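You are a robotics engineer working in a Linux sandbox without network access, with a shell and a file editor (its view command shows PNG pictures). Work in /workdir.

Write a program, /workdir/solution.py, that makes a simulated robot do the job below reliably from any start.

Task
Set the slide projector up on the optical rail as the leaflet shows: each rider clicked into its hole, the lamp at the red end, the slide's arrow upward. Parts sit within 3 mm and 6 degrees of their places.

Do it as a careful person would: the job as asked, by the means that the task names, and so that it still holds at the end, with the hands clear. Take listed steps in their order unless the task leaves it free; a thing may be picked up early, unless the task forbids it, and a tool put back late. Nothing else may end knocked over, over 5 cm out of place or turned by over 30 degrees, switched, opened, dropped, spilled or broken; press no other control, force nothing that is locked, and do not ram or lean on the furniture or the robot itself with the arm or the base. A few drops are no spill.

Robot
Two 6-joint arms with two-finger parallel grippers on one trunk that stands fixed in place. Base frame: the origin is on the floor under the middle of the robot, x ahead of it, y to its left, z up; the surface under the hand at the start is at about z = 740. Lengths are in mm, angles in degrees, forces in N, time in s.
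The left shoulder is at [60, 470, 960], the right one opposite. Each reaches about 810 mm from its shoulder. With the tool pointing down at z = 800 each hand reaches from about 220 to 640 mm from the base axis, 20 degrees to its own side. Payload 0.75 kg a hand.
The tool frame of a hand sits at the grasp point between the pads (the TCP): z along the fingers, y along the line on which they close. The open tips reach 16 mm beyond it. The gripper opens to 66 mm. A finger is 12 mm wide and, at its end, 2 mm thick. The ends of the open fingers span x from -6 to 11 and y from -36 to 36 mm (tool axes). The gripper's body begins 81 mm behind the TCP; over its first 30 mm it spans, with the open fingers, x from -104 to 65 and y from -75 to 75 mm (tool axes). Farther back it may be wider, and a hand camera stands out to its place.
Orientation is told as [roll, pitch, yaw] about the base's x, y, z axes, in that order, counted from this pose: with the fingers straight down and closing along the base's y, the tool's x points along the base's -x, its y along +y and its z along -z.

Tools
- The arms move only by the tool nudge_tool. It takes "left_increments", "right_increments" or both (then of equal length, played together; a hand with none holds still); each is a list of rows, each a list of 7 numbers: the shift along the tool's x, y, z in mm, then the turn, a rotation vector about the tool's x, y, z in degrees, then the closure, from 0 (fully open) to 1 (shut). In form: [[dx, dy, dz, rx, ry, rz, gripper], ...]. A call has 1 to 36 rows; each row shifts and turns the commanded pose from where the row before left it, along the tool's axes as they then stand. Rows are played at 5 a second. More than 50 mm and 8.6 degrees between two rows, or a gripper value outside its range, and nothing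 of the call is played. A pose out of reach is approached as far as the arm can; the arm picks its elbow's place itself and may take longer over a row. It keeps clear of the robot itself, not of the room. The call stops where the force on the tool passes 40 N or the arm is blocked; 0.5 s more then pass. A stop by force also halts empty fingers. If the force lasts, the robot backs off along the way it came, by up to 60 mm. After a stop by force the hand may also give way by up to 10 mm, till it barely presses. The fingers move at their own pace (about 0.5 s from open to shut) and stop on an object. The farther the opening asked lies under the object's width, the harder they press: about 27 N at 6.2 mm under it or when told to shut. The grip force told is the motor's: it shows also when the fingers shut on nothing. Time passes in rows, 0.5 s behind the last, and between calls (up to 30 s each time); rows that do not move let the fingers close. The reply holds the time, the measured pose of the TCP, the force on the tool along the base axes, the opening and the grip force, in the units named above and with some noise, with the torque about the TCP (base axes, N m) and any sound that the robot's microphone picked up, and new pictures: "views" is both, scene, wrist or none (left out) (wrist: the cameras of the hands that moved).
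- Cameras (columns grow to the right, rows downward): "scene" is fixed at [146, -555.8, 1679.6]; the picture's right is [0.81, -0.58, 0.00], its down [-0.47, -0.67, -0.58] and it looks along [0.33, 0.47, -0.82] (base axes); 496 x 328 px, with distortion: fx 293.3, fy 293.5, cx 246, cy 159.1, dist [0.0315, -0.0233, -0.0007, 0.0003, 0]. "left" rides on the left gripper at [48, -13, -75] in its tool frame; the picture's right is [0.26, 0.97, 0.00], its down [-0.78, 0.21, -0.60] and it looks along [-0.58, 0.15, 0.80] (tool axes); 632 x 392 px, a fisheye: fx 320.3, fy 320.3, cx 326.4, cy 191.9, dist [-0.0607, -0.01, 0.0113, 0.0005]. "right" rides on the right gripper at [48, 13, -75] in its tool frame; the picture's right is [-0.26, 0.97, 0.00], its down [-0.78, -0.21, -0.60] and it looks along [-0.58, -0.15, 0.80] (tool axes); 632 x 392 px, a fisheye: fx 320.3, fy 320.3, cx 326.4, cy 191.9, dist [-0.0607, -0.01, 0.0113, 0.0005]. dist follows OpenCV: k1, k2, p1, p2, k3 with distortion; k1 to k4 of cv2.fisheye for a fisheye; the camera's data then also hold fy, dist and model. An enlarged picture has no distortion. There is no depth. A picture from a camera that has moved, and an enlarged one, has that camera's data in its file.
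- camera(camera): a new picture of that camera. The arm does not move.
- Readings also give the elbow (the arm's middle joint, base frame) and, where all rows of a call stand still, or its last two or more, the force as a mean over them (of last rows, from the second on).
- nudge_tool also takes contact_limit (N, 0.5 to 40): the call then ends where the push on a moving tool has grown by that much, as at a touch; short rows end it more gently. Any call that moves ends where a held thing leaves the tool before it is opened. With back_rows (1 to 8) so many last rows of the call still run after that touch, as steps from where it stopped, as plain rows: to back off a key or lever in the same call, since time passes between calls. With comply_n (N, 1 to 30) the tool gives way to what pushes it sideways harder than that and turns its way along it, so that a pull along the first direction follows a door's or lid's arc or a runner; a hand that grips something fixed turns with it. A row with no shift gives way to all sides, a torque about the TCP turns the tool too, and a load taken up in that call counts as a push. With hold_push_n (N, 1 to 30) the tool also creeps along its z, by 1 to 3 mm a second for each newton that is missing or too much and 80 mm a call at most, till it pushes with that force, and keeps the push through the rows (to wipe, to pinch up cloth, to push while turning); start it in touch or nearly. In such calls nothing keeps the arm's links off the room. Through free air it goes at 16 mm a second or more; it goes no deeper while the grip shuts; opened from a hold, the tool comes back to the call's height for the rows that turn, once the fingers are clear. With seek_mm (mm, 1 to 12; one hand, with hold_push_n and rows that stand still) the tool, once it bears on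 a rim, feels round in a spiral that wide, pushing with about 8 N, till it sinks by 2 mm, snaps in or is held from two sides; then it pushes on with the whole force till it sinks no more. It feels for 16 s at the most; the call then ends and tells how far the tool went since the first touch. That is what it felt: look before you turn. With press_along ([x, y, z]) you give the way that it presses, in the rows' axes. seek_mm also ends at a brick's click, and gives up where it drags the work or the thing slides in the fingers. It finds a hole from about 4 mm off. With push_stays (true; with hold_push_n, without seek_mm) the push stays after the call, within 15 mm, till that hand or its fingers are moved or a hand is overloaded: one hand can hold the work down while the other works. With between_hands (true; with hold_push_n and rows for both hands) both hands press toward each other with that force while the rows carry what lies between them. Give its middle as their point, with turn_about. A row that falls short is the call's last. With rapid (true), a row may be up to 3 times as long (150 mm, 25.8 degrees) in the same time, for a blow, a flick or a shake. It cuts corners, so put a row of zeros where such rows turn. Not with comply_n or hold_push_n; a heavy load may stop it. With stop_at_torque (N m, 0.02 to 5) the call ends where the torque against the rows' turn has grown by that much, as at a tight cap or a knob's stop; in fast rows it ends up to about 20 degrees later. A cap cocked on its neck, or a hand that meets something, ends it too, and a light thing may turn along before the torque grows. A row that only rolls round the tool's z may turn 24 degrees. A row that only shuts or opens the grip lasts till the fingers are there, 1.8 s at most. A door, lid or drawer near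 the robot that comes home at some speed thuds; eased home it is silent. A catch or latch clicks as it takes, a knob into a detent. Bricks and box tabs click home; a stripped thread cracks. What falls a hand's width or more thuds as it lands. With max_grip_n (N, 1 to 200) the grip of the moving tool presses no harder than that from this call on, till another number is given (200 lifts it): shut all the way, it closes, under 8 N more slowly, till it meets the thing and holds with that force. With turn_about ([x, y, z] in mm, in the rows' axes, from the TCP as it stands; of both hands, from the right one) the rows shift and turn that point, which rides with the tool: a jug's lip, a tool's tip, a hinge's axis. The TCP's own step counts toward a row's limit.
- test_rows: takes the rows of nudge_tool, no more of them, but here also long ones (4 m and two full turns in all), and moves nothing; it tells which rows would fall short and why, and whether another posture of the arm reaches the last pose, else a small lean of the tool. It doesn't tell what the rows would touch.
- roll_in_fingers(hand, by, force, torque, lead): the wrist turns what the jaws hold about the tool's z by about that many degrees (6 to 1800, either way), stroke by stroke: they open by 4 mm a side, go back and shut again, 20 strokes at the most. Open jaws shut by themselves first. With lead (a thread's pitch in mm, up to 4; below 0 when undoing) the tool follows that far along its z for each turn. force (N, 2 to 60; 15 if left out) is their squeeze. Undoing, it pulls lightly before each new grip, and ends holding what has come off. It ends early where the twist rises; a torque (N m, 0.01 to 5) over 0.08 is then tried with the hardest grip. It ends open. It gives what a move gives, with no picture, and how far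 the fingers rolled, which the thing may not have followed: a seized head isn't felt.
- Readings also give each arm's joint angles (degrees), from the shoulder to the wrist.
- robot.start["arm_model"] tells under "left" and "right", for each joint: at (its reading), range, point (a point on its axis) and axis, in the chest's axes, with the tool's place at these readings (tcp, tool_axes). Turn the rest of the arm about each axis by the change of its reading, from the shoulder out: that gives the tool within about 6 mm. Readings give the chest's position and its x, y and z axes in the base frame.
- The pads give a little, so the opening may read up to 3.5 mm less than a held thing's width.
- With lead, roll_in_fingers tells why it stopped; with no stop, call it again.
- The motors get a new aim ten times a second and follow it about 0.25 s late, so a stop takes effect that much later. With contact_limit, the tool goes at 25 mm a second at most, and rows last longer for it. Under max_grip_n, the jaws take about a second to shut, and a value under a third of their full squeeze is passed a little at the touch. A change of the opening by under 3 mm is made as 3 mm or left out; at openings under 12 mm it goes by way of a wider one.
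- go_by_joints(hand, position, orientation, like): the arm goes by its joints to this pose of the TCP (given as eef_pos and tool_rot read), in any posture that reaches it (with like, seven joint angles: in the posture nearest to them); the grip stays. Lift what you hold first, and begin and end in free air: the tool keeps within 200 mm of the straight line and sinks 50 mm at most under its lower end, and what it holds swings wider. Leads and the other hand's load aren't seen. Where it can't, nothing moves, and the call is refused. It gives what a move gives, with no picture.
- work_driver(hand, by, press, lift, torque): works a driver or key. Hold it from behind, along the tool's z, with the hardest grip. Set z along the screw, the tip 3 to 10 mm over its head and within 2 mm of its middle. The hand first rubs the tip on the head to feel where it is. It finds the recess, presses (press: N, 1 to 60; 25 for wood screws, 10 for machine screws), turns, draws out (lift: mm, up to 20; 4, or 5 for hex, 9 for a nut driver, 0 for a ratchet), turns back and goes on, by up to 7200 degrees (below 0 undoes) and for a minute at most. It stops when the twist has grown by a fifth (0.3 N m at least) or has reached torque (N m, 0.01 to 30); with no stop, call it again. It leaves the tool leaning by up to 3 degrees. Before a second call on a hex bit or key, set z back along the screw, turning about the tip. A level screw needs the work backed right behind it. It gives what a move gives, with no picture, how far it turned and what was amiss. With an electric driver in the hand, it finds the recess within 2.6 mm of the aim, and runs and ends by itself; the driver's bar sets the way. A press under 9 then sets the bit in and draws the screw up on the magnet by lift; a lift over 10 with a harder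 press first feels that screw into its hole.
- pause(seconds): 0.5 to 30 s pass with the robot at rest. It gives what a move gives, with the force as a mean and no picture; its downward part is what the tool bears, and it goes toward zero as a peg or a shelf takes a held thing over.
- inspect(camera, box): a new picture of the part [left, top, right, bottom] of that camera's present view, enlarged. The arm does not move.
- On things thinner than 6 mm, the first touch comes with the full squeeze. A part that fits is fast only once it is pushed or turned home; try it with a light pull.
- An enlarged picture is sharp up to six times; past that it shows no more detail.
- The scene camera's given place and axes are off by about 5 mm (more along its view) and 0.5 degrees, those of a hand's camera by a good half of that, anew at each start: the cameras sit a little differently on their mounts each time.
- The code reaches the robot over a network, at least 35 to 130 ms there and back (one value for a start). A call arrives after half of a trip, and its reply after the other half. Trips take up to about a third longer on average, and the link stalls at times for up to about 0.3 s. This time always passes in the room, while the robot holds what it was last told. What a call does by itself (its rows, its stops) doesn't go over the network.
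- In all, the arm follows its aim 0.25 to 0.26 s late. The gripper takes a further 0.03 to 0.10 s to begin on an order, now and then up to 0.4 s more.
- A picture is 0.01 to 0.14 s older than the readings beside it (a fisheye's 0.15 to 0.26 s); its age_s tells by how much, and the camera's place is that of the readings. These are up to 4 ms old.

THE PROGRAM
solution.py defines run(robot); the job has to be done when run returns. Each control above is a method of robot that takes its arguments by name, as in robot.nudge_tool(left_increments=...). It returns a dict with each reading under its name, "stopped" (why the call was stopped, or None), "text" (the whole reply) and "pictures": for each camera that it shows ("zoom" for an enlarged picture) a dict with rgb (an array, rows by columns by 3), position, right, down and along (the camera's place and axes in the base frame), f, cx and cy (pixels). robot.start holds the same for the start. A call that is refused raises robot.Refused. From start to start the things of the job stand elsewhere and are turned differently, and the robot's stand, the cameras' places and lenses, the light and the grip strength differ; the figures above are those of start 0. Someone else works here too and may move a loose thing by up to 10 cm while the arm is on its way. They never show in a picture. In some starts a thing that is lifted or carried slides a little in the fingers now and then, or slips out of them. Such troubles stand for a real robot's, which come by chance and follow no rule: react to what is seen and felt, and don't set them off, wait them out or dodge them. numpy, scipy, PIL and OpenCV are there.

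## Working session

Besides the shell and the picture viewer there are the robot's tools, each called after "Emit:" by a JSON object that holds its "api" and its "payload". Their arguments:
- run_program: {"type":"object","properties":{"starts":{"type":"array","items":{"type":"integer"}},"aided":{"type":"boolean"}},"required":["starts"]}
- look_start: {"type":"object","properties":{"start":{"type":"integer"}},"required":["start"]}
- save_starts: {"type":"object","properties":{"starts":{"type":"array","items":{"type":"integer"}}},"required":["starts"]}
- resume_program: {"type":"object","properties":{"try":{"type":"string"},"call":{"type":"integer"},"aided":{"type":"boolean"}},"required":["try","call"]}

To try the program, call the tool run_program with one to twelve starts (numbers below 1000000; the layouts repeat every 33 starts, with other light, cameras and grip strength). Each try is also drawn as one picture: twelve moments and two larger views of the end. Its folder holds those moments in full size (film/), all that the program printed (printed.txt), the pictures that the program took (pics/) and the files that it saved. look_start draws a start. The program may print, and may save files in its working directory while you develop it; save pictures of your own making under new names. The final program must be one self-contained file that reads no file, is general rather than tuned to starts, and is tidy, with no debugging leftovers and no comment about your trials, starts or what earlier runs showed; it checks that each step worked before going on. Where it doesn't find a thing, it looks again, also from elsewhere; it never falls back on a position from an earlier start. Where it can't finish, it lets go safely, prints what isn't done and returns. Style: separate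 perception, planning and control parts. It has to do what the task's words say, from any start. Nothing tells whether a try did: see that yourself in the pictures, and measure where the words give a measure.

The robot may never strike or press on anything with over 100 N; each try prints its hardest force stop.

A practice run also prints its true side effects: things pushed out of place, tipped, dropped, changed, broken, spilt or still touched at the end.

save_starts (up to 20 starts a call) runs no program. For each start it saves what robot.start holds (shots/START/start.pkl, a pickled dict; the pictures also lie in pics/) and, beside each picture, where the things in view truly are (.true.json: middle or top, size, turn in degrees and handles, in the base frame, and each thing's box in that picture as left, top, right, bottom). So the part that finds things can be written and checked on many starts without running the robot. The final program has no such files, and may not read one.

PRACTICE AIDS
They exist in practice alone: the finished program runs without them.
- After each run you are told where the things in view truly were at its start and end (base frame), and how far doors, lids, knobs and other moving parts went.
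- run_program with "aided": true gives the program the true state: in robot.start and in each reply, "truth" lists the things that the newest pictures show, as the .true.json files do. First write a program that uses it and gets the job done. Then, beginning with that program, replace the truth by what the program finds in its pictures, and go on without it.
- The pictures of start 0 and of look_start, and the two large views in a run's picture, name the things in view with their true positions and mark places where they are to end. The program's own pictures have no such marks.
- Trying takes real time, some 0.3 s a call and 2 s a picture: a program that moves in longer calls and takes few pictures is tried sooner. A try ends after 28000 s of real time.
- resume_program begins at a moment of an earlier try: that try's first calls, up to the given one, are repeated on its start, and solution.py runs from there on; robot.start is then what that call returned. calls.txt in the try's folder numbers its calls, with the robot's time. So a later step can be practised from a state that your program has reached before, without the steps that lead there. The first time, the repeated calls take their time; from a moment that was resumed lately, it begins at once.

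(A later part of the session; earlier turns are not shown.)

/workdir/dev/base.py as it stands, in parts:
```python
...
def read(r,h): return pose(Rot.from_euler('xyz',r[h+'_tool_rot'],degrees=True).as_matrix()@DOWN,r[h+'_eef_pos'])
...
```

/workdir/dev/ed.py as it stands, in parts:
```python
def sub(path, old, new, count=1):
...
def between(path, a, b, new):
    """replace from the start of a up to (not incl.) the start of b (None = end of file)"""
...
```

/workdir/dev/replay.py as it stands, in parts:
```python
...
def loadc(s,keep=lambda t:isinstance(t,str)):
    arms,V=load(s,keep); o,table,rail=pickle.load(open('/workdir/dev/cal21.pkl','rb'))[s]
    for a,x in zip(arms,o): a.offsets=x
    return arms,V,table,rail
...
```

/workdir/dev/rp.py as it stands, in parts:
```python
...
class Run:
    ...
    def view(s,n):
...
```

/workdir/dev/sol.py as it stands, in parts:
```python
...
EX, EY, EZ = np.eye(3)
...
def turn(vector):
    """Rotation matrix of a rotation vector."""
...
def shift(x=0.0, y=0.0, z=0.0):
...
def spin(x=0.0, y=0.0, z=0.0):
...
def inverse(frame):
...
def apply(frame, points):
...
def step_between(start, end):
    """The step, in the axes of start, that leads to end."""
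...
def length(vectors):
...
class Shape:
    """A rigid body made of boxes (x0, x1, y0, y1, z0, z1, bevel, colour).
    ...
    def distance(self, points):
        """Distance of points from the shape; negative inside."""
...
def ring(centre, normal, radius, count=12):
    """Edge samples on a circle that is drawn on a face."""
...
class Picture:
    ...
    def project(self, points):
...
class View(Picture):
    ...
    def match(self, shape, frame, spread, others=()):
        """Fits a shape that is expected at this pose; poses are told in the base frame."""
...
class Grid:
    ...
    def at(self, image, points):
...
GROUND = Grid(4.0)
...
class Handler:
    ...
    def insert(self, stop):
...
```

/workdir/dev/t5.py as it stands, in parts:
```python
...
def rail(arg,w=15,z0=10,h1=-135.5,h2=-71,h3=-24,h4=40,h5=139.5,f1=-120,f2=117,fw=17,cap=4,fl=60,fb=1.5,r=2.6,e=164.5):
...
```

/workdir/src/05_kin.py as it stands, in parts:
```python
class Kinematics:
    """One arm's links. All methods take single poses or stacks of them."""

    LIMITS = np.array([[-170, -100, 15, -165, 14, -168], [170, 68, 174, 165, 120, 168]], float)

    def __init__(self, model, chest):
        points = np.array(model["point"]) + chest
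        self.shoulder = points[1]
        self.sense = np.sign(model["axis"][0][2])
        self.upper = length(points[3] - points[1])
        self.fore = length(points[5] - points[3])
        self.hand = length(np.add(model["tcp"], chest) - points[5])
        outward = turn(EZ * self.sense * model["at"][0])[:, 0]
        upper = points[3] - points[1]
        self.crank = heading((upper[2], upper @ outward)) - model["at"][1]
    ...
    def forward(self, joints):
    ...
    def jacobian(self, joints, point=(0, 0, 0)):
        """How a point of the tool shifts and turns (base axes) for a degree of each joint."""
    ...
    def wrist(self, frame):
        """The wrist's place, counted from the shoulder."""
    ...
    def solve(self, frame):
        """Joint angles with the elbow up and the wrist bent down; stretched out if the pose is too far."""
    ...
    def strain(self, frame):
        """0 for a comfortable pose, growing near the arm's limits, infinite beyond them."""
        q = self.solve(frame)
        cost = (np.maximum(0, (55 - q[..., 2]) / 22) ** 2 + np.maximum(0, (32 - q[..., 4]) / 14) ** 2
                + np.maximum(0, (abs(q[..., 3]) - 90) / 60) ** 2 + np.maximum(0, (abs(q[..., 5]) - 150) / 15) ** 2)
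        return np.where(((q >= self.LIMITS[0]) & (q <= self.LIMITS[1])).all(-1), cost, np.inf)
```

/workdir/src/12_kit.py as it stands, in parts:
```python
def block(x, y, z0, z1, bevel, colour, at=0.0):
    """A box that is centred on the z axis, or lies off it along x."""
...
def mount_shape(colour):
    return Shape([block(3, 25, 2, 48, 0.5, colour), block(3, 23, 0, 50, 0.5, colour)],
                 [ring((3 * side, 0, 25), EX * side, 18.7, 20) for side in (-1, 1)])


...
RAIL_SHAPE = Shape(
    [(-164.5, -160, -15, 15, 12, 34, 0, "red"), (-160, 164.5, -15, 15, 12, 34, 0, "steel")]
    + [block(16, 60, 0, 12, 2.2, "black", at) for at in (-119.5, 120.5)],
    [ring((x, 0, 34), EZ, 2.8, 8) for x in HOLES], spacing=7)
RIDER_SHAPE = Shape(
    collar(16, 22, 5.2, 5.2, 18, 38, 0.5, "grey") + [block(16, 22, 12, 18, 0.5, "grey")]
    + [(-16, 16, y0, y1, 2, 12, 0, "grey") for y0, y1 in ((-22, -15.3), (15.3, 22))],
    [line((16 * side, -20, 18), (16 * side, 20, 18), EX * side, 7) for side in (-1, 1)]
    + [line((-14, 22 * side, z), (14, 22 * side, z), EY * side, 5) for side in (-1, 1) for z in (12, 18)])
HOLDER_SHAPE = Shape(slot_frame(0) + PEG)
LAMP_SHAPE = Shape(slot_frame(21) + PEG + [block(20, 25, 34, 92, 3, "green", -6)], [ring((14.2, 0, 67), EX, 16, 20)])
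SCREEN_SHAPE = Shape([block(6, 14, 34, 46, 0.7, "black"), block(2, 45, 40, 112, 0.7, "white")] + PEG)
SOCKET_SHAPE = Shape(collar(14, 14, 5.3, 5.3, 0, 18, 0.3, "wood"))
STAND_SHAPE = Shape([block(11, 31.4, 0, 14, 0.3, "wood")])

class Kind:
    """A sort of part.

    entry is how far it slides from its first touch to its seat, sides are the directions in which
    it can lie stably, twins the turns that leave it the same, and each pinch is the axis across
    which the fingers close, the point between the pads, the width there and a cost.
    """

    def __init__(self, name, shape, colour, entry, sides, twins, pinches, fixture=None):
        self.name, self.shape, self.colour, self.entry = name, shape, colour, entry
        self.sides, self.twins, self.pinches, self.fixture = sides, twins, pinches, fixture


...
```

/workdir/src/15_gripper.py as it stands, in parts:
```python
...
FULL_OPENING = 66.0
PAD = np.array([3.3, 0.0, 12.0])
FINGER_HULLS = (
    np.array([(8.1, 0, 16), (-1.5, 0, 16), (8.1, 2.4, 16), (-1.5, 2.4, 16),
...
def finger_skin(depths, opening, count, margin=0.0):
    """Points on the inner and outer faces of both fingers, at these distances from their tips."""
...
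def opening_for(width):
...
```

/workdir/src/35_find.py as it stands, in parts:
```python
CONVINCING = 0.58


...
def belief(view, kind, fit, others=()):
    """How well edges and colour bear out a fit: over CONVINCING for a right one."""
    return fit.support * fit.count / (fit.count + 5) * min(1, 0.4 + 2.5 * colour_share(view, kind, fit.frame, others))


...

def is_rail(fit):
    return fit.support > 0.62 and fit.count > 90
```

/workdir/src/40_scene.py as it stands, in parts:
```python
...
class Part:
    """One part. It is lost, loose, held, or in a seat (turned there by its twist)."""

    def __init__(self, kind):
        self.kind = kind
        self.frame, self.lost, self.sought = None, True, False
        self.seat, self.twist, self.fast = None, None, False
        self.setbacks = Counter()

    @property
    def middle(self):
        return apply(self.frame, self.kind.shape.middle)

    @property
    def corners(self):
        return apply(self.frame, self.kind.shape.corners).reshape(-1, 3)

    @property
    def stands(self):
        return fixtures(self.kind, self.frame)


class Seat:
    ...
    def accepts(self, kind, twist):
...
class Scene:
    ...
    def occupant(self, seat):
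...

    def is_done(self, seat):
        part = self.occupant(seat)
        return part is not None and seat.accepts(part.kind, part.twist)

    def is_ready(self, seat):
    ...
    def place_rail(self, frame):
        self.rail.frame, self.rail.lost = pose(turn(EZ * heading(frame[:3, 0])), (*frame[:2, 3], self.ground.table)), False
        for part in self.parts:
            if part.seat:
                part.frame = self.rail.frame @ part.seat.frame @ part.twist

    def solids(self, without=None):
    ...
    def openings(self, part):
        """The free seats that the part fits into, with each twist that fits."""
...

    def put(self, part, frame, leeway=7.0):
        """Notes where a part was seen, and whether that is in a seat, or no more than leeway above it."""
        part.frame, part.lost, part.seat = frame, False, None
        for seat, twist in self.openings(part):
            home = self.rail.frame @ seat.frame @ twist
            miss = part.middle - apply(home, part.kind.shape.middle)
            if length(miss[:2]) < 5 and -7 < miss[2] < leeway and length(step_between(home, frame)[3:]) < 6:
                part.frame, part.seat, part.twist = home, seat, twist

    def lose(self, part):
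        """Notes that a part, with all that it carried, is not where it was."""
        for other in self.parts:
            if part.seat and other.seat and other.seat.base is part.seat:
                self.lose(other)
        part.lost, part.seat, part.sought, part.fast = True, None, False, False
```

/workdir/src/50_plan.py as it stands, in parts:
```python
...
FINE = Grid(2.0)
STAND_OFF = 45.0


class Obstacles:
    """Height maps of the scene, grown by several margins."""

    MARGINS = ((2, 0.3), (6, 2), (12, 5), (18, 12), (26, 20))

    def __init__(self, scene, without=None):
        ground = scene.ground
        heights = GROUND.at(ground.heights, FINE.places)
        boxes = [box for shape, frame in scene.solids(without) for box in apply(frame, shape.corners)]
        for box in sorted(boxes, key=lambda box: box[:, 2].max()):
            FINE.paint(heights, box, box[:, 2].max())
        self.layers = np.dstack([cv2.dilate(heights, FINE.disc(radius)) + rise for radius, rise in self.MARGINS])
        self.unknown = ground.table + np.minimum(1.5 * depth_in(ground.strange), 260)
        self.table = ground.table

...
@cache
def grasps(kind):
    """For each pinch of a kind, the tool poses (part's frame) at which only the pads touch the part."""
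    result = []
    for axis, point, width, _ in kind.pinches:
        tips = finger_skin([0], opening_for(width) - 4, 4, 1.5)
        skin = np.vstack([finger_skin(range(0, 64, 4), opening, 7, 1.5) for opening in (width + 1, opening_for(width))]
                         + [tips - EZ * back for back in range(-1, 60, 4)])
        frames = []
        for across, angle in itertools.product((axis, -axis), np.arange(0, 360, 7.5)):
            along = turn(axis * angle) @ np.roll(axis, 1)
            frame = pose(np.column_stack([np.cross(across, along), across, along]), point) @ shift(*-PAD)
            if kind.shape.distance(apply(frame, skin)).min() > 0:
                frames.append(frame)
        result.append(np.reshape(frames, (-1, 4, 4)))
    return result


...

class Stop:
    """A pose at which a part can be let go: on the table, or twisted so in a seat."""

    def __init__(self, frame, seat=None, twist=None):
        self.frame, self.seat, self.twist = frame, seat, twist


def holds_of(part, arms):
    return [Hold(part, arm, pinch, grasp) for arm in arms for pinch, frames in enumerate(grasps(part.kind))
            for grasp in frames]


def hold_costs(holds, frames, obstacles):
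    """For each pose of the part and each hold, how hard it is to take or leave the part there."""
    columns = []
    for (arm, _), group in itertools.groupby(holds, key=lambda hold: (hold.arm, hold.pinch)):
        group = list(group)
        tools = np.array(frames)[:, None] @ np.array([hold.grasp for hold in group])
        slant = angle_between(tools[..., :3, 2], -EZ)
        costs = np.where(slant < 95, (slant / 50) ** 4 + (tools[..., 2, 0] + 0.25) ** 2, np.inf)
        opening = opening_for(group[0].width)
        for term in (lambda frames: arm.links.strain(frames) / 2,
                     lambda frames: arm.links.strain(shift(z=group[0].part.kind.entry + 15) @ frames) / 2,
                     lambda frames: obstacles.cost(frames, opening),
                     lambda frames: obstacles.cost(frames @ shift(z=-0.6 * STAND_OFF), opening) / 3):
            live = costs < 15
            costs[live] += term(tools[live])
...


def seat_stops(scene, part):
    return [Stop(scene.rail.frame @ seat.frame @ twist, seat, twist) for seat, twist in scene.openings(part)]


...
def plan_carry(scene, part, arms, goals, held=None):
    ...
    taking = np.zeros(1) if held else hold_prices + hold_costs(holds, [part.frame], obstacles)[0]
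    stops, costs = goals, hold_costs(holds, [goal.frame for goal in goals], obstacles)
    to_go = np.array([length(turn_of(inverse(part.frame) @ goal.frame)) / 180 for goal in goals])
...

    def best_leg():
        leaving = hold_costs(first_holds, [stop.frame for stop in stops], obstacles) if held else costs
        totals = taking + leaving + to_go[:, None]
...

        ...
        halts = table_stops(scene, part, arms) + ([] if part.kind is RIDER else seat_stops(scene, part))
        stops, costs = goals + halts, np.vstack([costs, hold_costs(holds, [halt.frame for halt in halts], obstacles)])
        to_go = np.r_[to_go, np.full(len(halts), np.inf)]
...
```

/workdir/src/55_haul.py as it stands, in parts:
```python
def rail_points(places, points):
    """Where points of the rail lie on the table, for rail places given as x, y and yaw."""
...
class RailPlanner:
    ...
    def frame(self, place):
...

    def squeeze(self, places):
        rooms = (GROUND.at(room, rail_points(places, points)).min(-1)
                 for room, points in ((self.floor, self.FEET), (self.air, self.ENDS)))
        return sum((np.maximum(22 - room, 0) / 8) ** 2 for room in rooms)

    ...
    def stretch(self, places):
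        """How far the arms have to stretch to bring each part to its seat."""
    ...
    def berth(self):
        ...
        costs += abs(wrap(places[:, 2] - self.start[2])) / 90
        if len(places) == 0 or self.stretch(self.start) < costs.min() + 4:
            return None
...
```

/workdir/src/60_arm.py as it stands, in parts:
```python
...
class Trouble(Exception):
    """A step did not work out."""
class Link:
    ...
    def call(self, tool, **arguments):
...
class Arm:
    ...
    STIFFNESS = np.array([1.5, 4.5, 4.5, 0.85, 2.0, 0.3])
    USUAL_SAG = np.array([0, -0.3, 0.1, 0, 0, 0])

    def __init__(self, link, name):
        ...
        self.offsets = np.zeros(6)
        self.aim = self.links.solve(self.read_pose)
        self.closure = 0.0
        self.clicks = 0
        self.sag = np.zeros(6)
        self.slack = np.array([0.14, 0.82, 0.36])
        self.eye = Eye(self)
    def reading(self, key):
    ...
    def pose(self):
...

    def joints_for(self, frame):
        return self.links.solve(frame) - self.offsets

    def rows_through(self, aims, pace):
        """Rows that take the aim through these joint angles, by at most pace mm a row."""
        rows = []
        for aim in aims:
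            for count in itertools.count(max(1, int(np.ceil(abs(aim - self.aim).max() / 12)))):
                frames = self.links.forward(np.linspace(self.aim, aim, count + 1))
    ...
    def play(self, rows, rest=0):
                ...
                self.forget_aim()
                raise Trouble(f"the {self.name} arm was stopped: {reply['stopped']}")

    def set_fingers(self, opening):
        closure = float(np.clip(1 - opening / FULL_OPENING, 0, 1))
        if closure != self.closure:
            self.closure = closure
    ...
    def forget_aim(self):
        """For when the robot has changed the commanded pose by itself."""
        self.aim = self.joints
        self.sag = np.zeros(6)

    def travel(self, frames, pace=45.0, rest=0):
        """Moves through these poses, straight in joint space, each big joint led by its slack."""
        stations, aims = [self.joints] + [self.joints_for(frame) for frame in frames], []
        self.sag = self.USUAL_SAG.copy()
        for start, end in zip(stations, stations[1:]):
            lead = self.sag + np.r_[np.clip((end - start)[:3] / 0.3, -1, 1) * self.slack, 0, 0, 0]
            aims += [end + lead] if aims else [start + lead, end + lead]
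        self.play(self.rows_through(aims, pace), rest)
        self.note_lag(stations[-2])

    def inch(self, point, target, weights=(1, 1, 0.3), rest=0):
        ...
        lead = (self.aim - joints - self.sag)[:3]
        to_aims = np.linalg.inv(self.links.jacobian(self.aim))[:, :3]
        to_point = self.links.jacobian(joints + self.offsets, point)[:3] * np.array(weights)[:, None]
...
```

```bash
cd /workdir && cat dev/ed.py && cp -r src tmp/src_023 && cat > tmp/e1.py <<'E'
import sys; sys.path.insert(0,'/workdir/dev')
from ed import *
# ---- kit
sub('src/12_kit.py','''    return Shape([block(3, 25, 2, 48, 0.5, colour), block(3, 23, 0, 50, 0.5, colour)],
                 [ring((3 * side, 0, 25), EX * side, 18.7, 20) for side in (-1, 1)])''','''    return Shape([block(3, 24.75, 2, 48, 0.5, colour), block(3, 23, 0.25, 49.75, 0.5, colour)],
                 [ring((3 * side, 0, 25), EX * side, 18.5, 20) for side in (-1, 1)])''')
s=open('src/12_kit.py').read(); s=s[:s.index('class Kind:')]+'''class Pinch:
    """A place for the fingers on a part: the axis they close along, the point between them, their gap, and a cost."""

    def __init__(self, axis, point, width, cost=0.0):
        self.axis, self.point, self.width, self.cost = axis, point, width, cost


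class Kind:
    """A sort of part.

    entry is how far it slides from its first touch to its seat, sides are the directions in which
    it can lie stably, and twins the turns that leave it the same. It is held by one of its pinches,
    and pressed down with the fingertips on its crown. On the boards it stands in its fixture.
    """

    def __init__(self, name, shape, colour, entry, sides, twins, pinches, crown=None, fixture=None):
        self.name, self.shape, self.colour, self.entry = name, shape, colour, entry
        self.sides, self.twins, self.pinches, self.crown, self.fixture = sides, twins, pinches, crown, fixture


def mount_kind(name, colour):
    pinches = [Pinch(quarter[:3, 1], apply(quarter, (x, 0, 42)), 50, abs(x) / 8)
               for quarter in QUARTERS for x in (-4, 0, 4)]
    return Kind(name, mount_shape(colour), colour, 34, [EX, -EX], [a @ b for a in QUARTERS for b in HALF_TURNS],
                pinches, Pinch(EY, (0, 0, 50), 30), STAND_SHAPE)


HALF_TURNS = [spin(), spin(z=180)]
QUARTERS = [shift(z=25) @ spin(x=angle) @ shift(z=-25) for angle in (0, 90, 180, 270)]
RAIL = Kind("rail", RAIL_SHAPE, "red", 0, [], [spin()],
            [Pinch(EY, (x, 0, 21), 30, (x / 40) ** 2) for x in (-80, -40, 0, 40, 80)])
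RIDER = Kind("rider", RIDER_SHAPE, "grey", 12, [-EZ, EX, -EX, EY, -EY], HALF_TURNS,
             [Pinch(EY, (0, 0, 26), 44, 0.1), Pinch(EX, (0, 0, 26), 32)], Pinch(EX, (0, 0, 38), 19))
LAMP = Kind("lamp", LAMP_SHAPE, "green", 20, [-EX, EZ], [spin()],
            [Pinch(EY, (x, 0, z), 50, cost) for x, z, cost in ((-4, 62, 0), (-4, 75, 0.1), (3, 83, 0.4), (-14, 50, 0.4))]
            + [Pinch(EY, (21, 0, 58), 60, 1.5), Pinch(EX, (-6, 0, 83), 40, 0.6)]
            + [Pinch(EX, (-6, y, 83), 40, 0.8) for y in (-14, 14)] + [Pinch(EX, (1, y, 40), 54, 1.2) for y in (-18, 18)]
            + [Pinch(EZ, (3, y, 63), 58, 1.8) for y in (-17, 17)], Pinch(EY, (0, 0, 92), 16))
HOLDER = Kind("holder", HOLDER_SHAPE, "black", 20, [EX, -EX], HALF_TURNS,
              [Pinch(EX, (0, 0, 39), 14), Pinch(EY, (0, 0, 55), 60, 2)]
              + [Pinch(EY, (0, y, 64), 9, 1.2) for y in (-25.5, 25.5)], Pinch(EY, (0, 0, 76), 53), SOCKET_SHAPE)
SCREEN = Kind("screen", SCREEN_SHAPE, "white", 20, [EX, -EX], HALF_TURNS,
              [Pinch(EX, (0, 0, 78), 4), Pinch(EY, (0, 0, 27), 10, 1)], Pinch(EY, (0, 0, 112), 16), SOCKET_SHAPE)
FILTER = mount_kind("yellow filter", "yellow")
CONDENSER = mount_kind("blue lens", "blue")
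SLIDE = mount_kind("slide", "orange")
OBJECTIVE = mount_kind("red lens", "red")
'''; open('src/12_kit.py','w').write(s)
# ---- kinematics
sub('src/05_kin.py','''        cost = (np.maximum(0, (55 - q[..., 2]) / 22) ** 2 + np.maximum(0, (32 - q[..., 4]) / 14) ** 2
                + np.maximum(0, (abs(q[..., 3]) - 90) / 60) ** 2 + np.maximum(0, (abs(q[..., 5]) - 150) / 15) ** 2)
''','''        cost = np.square((q - np.clip(q, *self.COMFORT)) / self.TOLERANCE).sum(-1)
''')
sub('src/05_kin.py','''165, 120, 168]], float)
''','''165, 120, 168]], float)
    COMFORT = np.array([[-170, -100, 55, -90, 32, -150], [170, 68, 135, 90, 120, 150]], float)
    TOLERANCE = np.array([1, 1, 22, 60, 14, 15], float)
''')
# ---- arm
sub('src/60_arm.py','''    USUAL_SAG = np.array([0, -0.3, 0.1, 0, 0, 0])
''','')
sub('src/60_arm.py','''        self.aim = self.links.solve(self.read_pose)
''','''        self.aim = self.joints
''')
sub('src/60_arm.py','np.array([0.14, 0.82, 0.36])','np.array([0.1, 0.8, 0.42])')
sub('src/60_arm.py','''    def joints_for(self, frame):
        return self.links.solve(frame) - self.offsets
''','''    def joints_for(self, frame):
        return self.links.solve(frame) - self.offsets

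    def usual_sag(self, joints):
        """By how much the aim has to differ from these joint angles to bear the arm's own weight."""
        reach = length(self.links.wrist(self.links.forward(joints))[:2])
        return np.array([0, 0.6 - reach / 278, -0.4, 0, 0, 0])
''')
sub('src/60_arm.py','''                raise Trouble(f"the {self.name} arm was stopped: {reply['stopped']}")
''','''                raise Trouble(f"the {self.name} arm was stopped: {reply['stopped']}")
            if "out of reach" in reply["text"]:
                self.anchor()
                raise Trouble(f"the {self.name} arm fell short of its aim")
''')
sub('src/60_arm.py','''    def travel(self, frames''','''    def anchor(self):
        """Orders the very pose that the arm is read at, so that its aim is known."""
        self.forget_aim()
        self.link.call("go_by_joints", hand=self.name, position=self.reading("eef_pos"),
                       orientation=self.reading("tool_rot"), like=self.reading("joint angles"))

    def travel(self, frames''')
sub('src/60_arm.py','''        self.sag = self.USUAL_SAG.copy()
        for start, end in zip(stations, stations[1:]):
            lead = self.sag + np.r_[np.clip((end - start)[:3] / 0.3, -1, 1) * self.slack, 0, 0, 0]
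            aims += [end + lead] if aims else [start + lead, end + lead]
''','''        for start, end in zip(stations, stations[1:]):
            lead = np.r_[np.clip((end - start)[:3] / 0.3, -1, 1) * self.slack, 0, 0, 0]
            aims += [joints + self.usual_sag(joints) + lead for joints in ([end] if aims else [start, end])]
        self.sag = self.usual_sag(stations[-1])
''')
sub('src/60_arm.py','self.sag = self.USUAL_SAG.copy()','self.sag = self.usual_sag(joints)')
sub('src/60_arm.py','np.linalg.inv(self.links.jacobian(self.aim))','np.linalg.pinv(self.links.jacobian(self.aim))')
# ---- find
sub('src/35_find.py','CONVINCING = 0.58\n','PLAUSIBLE, LIKELY, CERTAIN = 0.48, 0.62, 0.74\n')
sub('src/35_find.py','"""How well edges and colour bear out a fit: over CONVINCING for a right one."""','"""How well edges and colour bear out a fit, from 0 to 1."""')
sub('src/35_find.py','''def is_rail(fit):
    return fit.support > 0.62 and fit.count > 90''','''def shows_rail(view, shape, fit):
    """Whether the rail's own edges bear out a fit of the rail with parts on it."""
    if shape is RAIL_SHAPE:
        return fit.support > LIKELY and fit.count > 90
    bare = view.match(RAIL_SHAPE, fit.frame, [1, 1, 1, 0.4, 0.4, 0.4], [(shape, fit.frame)])
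    return fit.support > 0.42 and bare.support > LIKELY and bare.count > 60''')
# ---- scene
sub('src/40_scene.py','''"""One part. It is lost, loose, held, or in a seat (turned there by its twist)."""''','''"""One part. It is lost, loose, held, or in a seat: turned there by its twist, and short of the bottom by its gap."""''')
sub('src/40_scene.py','''        self.seat, self.twist, self.fast = None, None, False
        self.setbacks = Counter()
''','''        self.seat, self.twist, self.gap = None, None, 0.0
        self.clicked, self.presses = False, 0
        self.setbacks = Counter()

    @property
    def is_home(self):
        return self.clicked or (self.gap < 2 and (self.kind is not RIDER or self.presses > 2))
''')
sub('src/40_scene.py','''    def is_done(self, seat):
        part = self.occupant(seat)
        return part is not None and seat.accepts(part.kind, part.twist)
''','''    def is_filled(self, seat):
        part = self.occupant(seat)
        return part is not None and seat.accepts(part.kind, part.twist)

    def is_done(self, seat):
        return self.is_filled(seat) and self.occupant(seat).is_home
''')
sub('src/40_scene.py','''                part.frame = self.rail.frame @ part.seat.frame @ part.twist
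''','''                self.settle(part)

    def settle(self, part):
        part.frame = shift(z=0 if part.is_home else part.gap) @ self.rail.frame @ part.seat.frame @ part.twist
''')
between('src/40_scene.py','    def put(self','    def lose(self','''    def put(self, part, frame):
        """Notes where a part was seen, and whether that is in a seat."""
        part.frame, part.lost, part.seat = frame, False, None
        for seat, twist in self.openings(part):
            home = self.rail.frame @ seat.frame @ twist
            miss = part.middle - apply(home, part.kind.shape.middle)
            if length(miss[:2]) < 5 and -7 < miss[2] < part.kind.entry - 5 and length(step_between(home, frame)[3:]) < 8:
                part.seat, part.twist, part.gap = seat, twist, miss[2]
                self.settle(part)

''')
sub('src/40_scene.py','part.lost, part.seat, part.sought, part.fast = True, None, False, False','part.lost, part.seat, part.sought, part.clicked = True, None, False, False')
# ---- plan
sub('src/50_plan.py','STAND_OFF = 45.0\n','STAND_OFF = 45.0\nHOVER = 15.0\n')
sub('src/50_plan.py','''        heights = GROUND.at(ground.heights, FINE.places)
''','''        heights = np.maximum(GROUND.at(ground.heights, FINE.places), self.TRUNK)
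''')
sub('src/50_plan.py','''(18, 12), (26, 20))
''','''(18, 12), (26, 20))
    TRUNK = np.select([length(abs(FINE.places) - (60, 470)) < 105, FINE.places[..., 0] < 178], [935, 832]).astype("f4")
''')
between('src/50_plan.py','@cache\ndef grasps','class Stop:','''def tool_pose(across, along, point, contact):
    """The pose of a tool that closes across and points along these directions, with its contact at the point."""
    return pose(np.column_stack([np.cross(across, along), across, along]), point) @ shift(*-np.array(contact))


@cache
def grasps(shape, pinch):
    """The tool poses (part's frame) at which only the pads touch the part."""
    tips = finger_skin([0], opening_for(pinch.width) - 4, 4, 1.5)
    skin = np.vstack([finger_skin(range(0, 64, 4), opening, 7, 1.5) for opening in (pinch.width + 1, opening_for(pinch.width))]
                     + [tips - EZ * back for back in range(-1, 60, 4)])
    frames = [tool_pose(across, turn(pinch.axis * angle) @ np.roll(pinch.axis, 1), pinch.point, PAD)
              for across in (pinch.axis, -pinch.axis) for angle in np.arange(0, 360, 7.5)]
    return [frame for frame in frames if shape.distance(apply(frame, skin)).min() > 0]


class Hold:
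    """A way to hold or press a part: the arm, the pinch, and the tool's pose in the part's frame."""

    def __init__(self, part, arm, pinch, grasp):
        self.part, self.arm, self.pinch, self.grasp, self.width = part, arm, pinch, grasp, pinch.width

    @property
    def cost(self):
        return self.pinch.cost + self.part.setbacks[self.arm, self.pinch]


''')
sub('src/50_plan.py','''    return [Hold(part, arm, pinch, grasp) for arm in arms for pinch, frames in enumerate(grasps(part.kind))
            for grasp in frames]''','''    return [Hold(part, arm, pinch, grasp) for arm in arms for pinch in part.kind.pinches
            for grasp in grasps(part.kind.shape, pinch)]''')
sub('src/50_plan.py','''    for (arm, _), group in''','''    for (arm, pinch), group in''')
sub('src/50_plan.py','opening = opening_for(group[0].width)','opening = opening_for(pinch.width)')
sub('src/50_plan.py','''                     lambda frames: obstacles.cost(frames, opening),
''','''                     lambda frames: np.maximum(obstacles.cost(frames, opening), obstacles.cost(frames, pinch.width - 2)),
''')
sub('src/50_plan.py','''def seat_stops(scene, part):''','''def stop_costs(holds, stops, obstacles):
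    """The hold costs at these stops; at a seat, the hand's camera also has to see the seat under the hovering part."""
    costs = hold_costs(holds, [stop.frame for stop in stops], obstacles)
    backs = np.linalg.inv([hold.grasp @ hold.arm.eye.mount for hold in holds])
    for row, stop in zip(costs, stops):
        if stop.seat:
            mouth = (inverse(stop.twist) @ shift(z=-HOVER - 10))[:, 3]
            margin = holds[0].arm.eye.lens.project(backs[:, :3] @ mouth)[:, 1]
            row += np.where(margin < 5, np.inf, np.maximum(40 - margin, 0) / 20)
    return costs


def seat_stops(scene, part):''')
sub('src/50_plan.py','hold_costs(holds, [goal.frame for goal in goals], obstacles)','stop_costs(holds, goals, obstacles)')
sub('src/50_plan.py','hold_costs(first_holds, [stop.frame for stop in stops], obstacles)','stop_costs(first_holds, stops, obstacles)')
sub('src/50_plan.py','hold_costs(holds, [halt.frame for halt in halts], obstacles)','stop_costs(holds, halts, obstacles)')
open('src/50_plan.py','a').write('''

def plan_press(scene, part, arms):
    """The easiest way to set the fingertips on the crown of a part that is in its seat."""
    crown, holds = part.kind.crown, []
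    for arm, across, slant in itertools.product(arms, (crown.axis, -crown.axis), (-22, -11, 0, 11, 22)):
        stance = tool_pose(across, turn(across * slant) @ -EZ, crown.point, FINGERTIP + np.sign(slant) * 4.8 * EX)
        holds.append(Hold(part, arm, crown, inverse(part.twist) @ stance))
    costs = hold_costs(holds, [part.frame], Obstacles(scene, part))[0]
    return holds[np.argmin(np.minimum(costs, 20) + [min(hold.arm.links.strain(part.frame @ hold.grasp), 50) for hold in holds])]


def next_probe(misses):
    """Where to aim next in a seat's mouth, given the spots at which the part did not go in (nan: says nothing)."""
    spots = np.stack(np.meshgrid(*2 * [np.linspace(-4, 4, 33)]), -1)
    odds = np.exp(-0.5 * (length(spots) / 1.3) ** 2)
    for miss in misses:
        odds *= 1 - 0.85 / (1 + (np.nanmax(abs(spots - miss), axis=-1) / 1.2) ** 6)
    return spots.reshape(-1, 2)[cv2.GaussianBlur(odds, (0, 0), 3.5).argmax()]
''')
sub('src/15_gripper.py','PAD = np.array([3.3, 0.0, 12.0])\n','PAD, FINGERTIP = np.array([[3.3, 0, 12], [3.3, 0, 16]])\n')
sub('src/55_haul.py','''    def squeeze(self, places):
        rooms = (GROUND.at(room, rail_points(places, points)).min(-1)
                 for room, points in ((self.floor, self.FEET), (self.air, self.ENDS)))
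        return sum((np.maximum(22 - room, 0) / 8) ** 2 for room in rooms)''','''    def squeeze(self, places, margin=22):
        rooms = (GROUND.at(room, rail_points(places, points)).min(-1)
                 for room, points in ((self.floor, self.FEET), (self.air, self.ENDS)))
        return sum((np.maximum(margin - room, 0) / 8) ** 2 for room in rooms)''')
sub('src/55_haul.py','self.stretch(self.start) < costs.min() + 4:','self.stretch(self.start) + 20 * self.squeeze(self.start, -4) < costs.min() + 4:')
E
python3 tmp/e1.py
```

```text
def sub(path, old, new, count=1):
    path='/workdir/'+path; s=open(path).read(); assert s.count(old)>=1,(path,old); open(path,'w').write(s.replace(old,new,count))
def between(path, a, b, new):
    """replace from the start of a up to (not incl.) the start of b (None = end of file)"""
    path='/workdir/'+path; s=open(path).read(); i=s.index(a); j=len(s) if b is None else s.index(b,i+1); open(path,'w').write(s[:i]+new+s[j:])
```

```bash
cd /workdir; ls; wc -l src/*.py; cat build.sh mk.sh
```

```text
build.sh
dev
mk.sh
pics
runs
shots
solution.py
src
start0
tmp
   102 src/00_head.py
    71 src/05_kin.py
   117 src/10_shape.py
    91 src/12_kit.py
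    39 src/15_gripper.py
   228 src/20_picture.py
   125 src/25_eye.py
   132 src/30_ground.py
   132 src/35_find.py
   138 src/40_scene.py
   223 src/50_plan.py
    91 src/55_haul.py
   167 src/60_arm.py
   157 src/70_scout.py
   251 src/80_hand.py
   132 src/90_job.py
  2196 total
#!/bin/bash
cd /workdir; python3 - <<'P'
import glob
open('dev/sol.py','w').write('\n\n'.join(open(f).read().rstrip()+'\n' for f in sorted(glob.glob('src/*.py'))))
P
#!/bin/bash
cd /workdir; ./build.sh; cat dev/sol.py dev/hooks.py > solution.py
```

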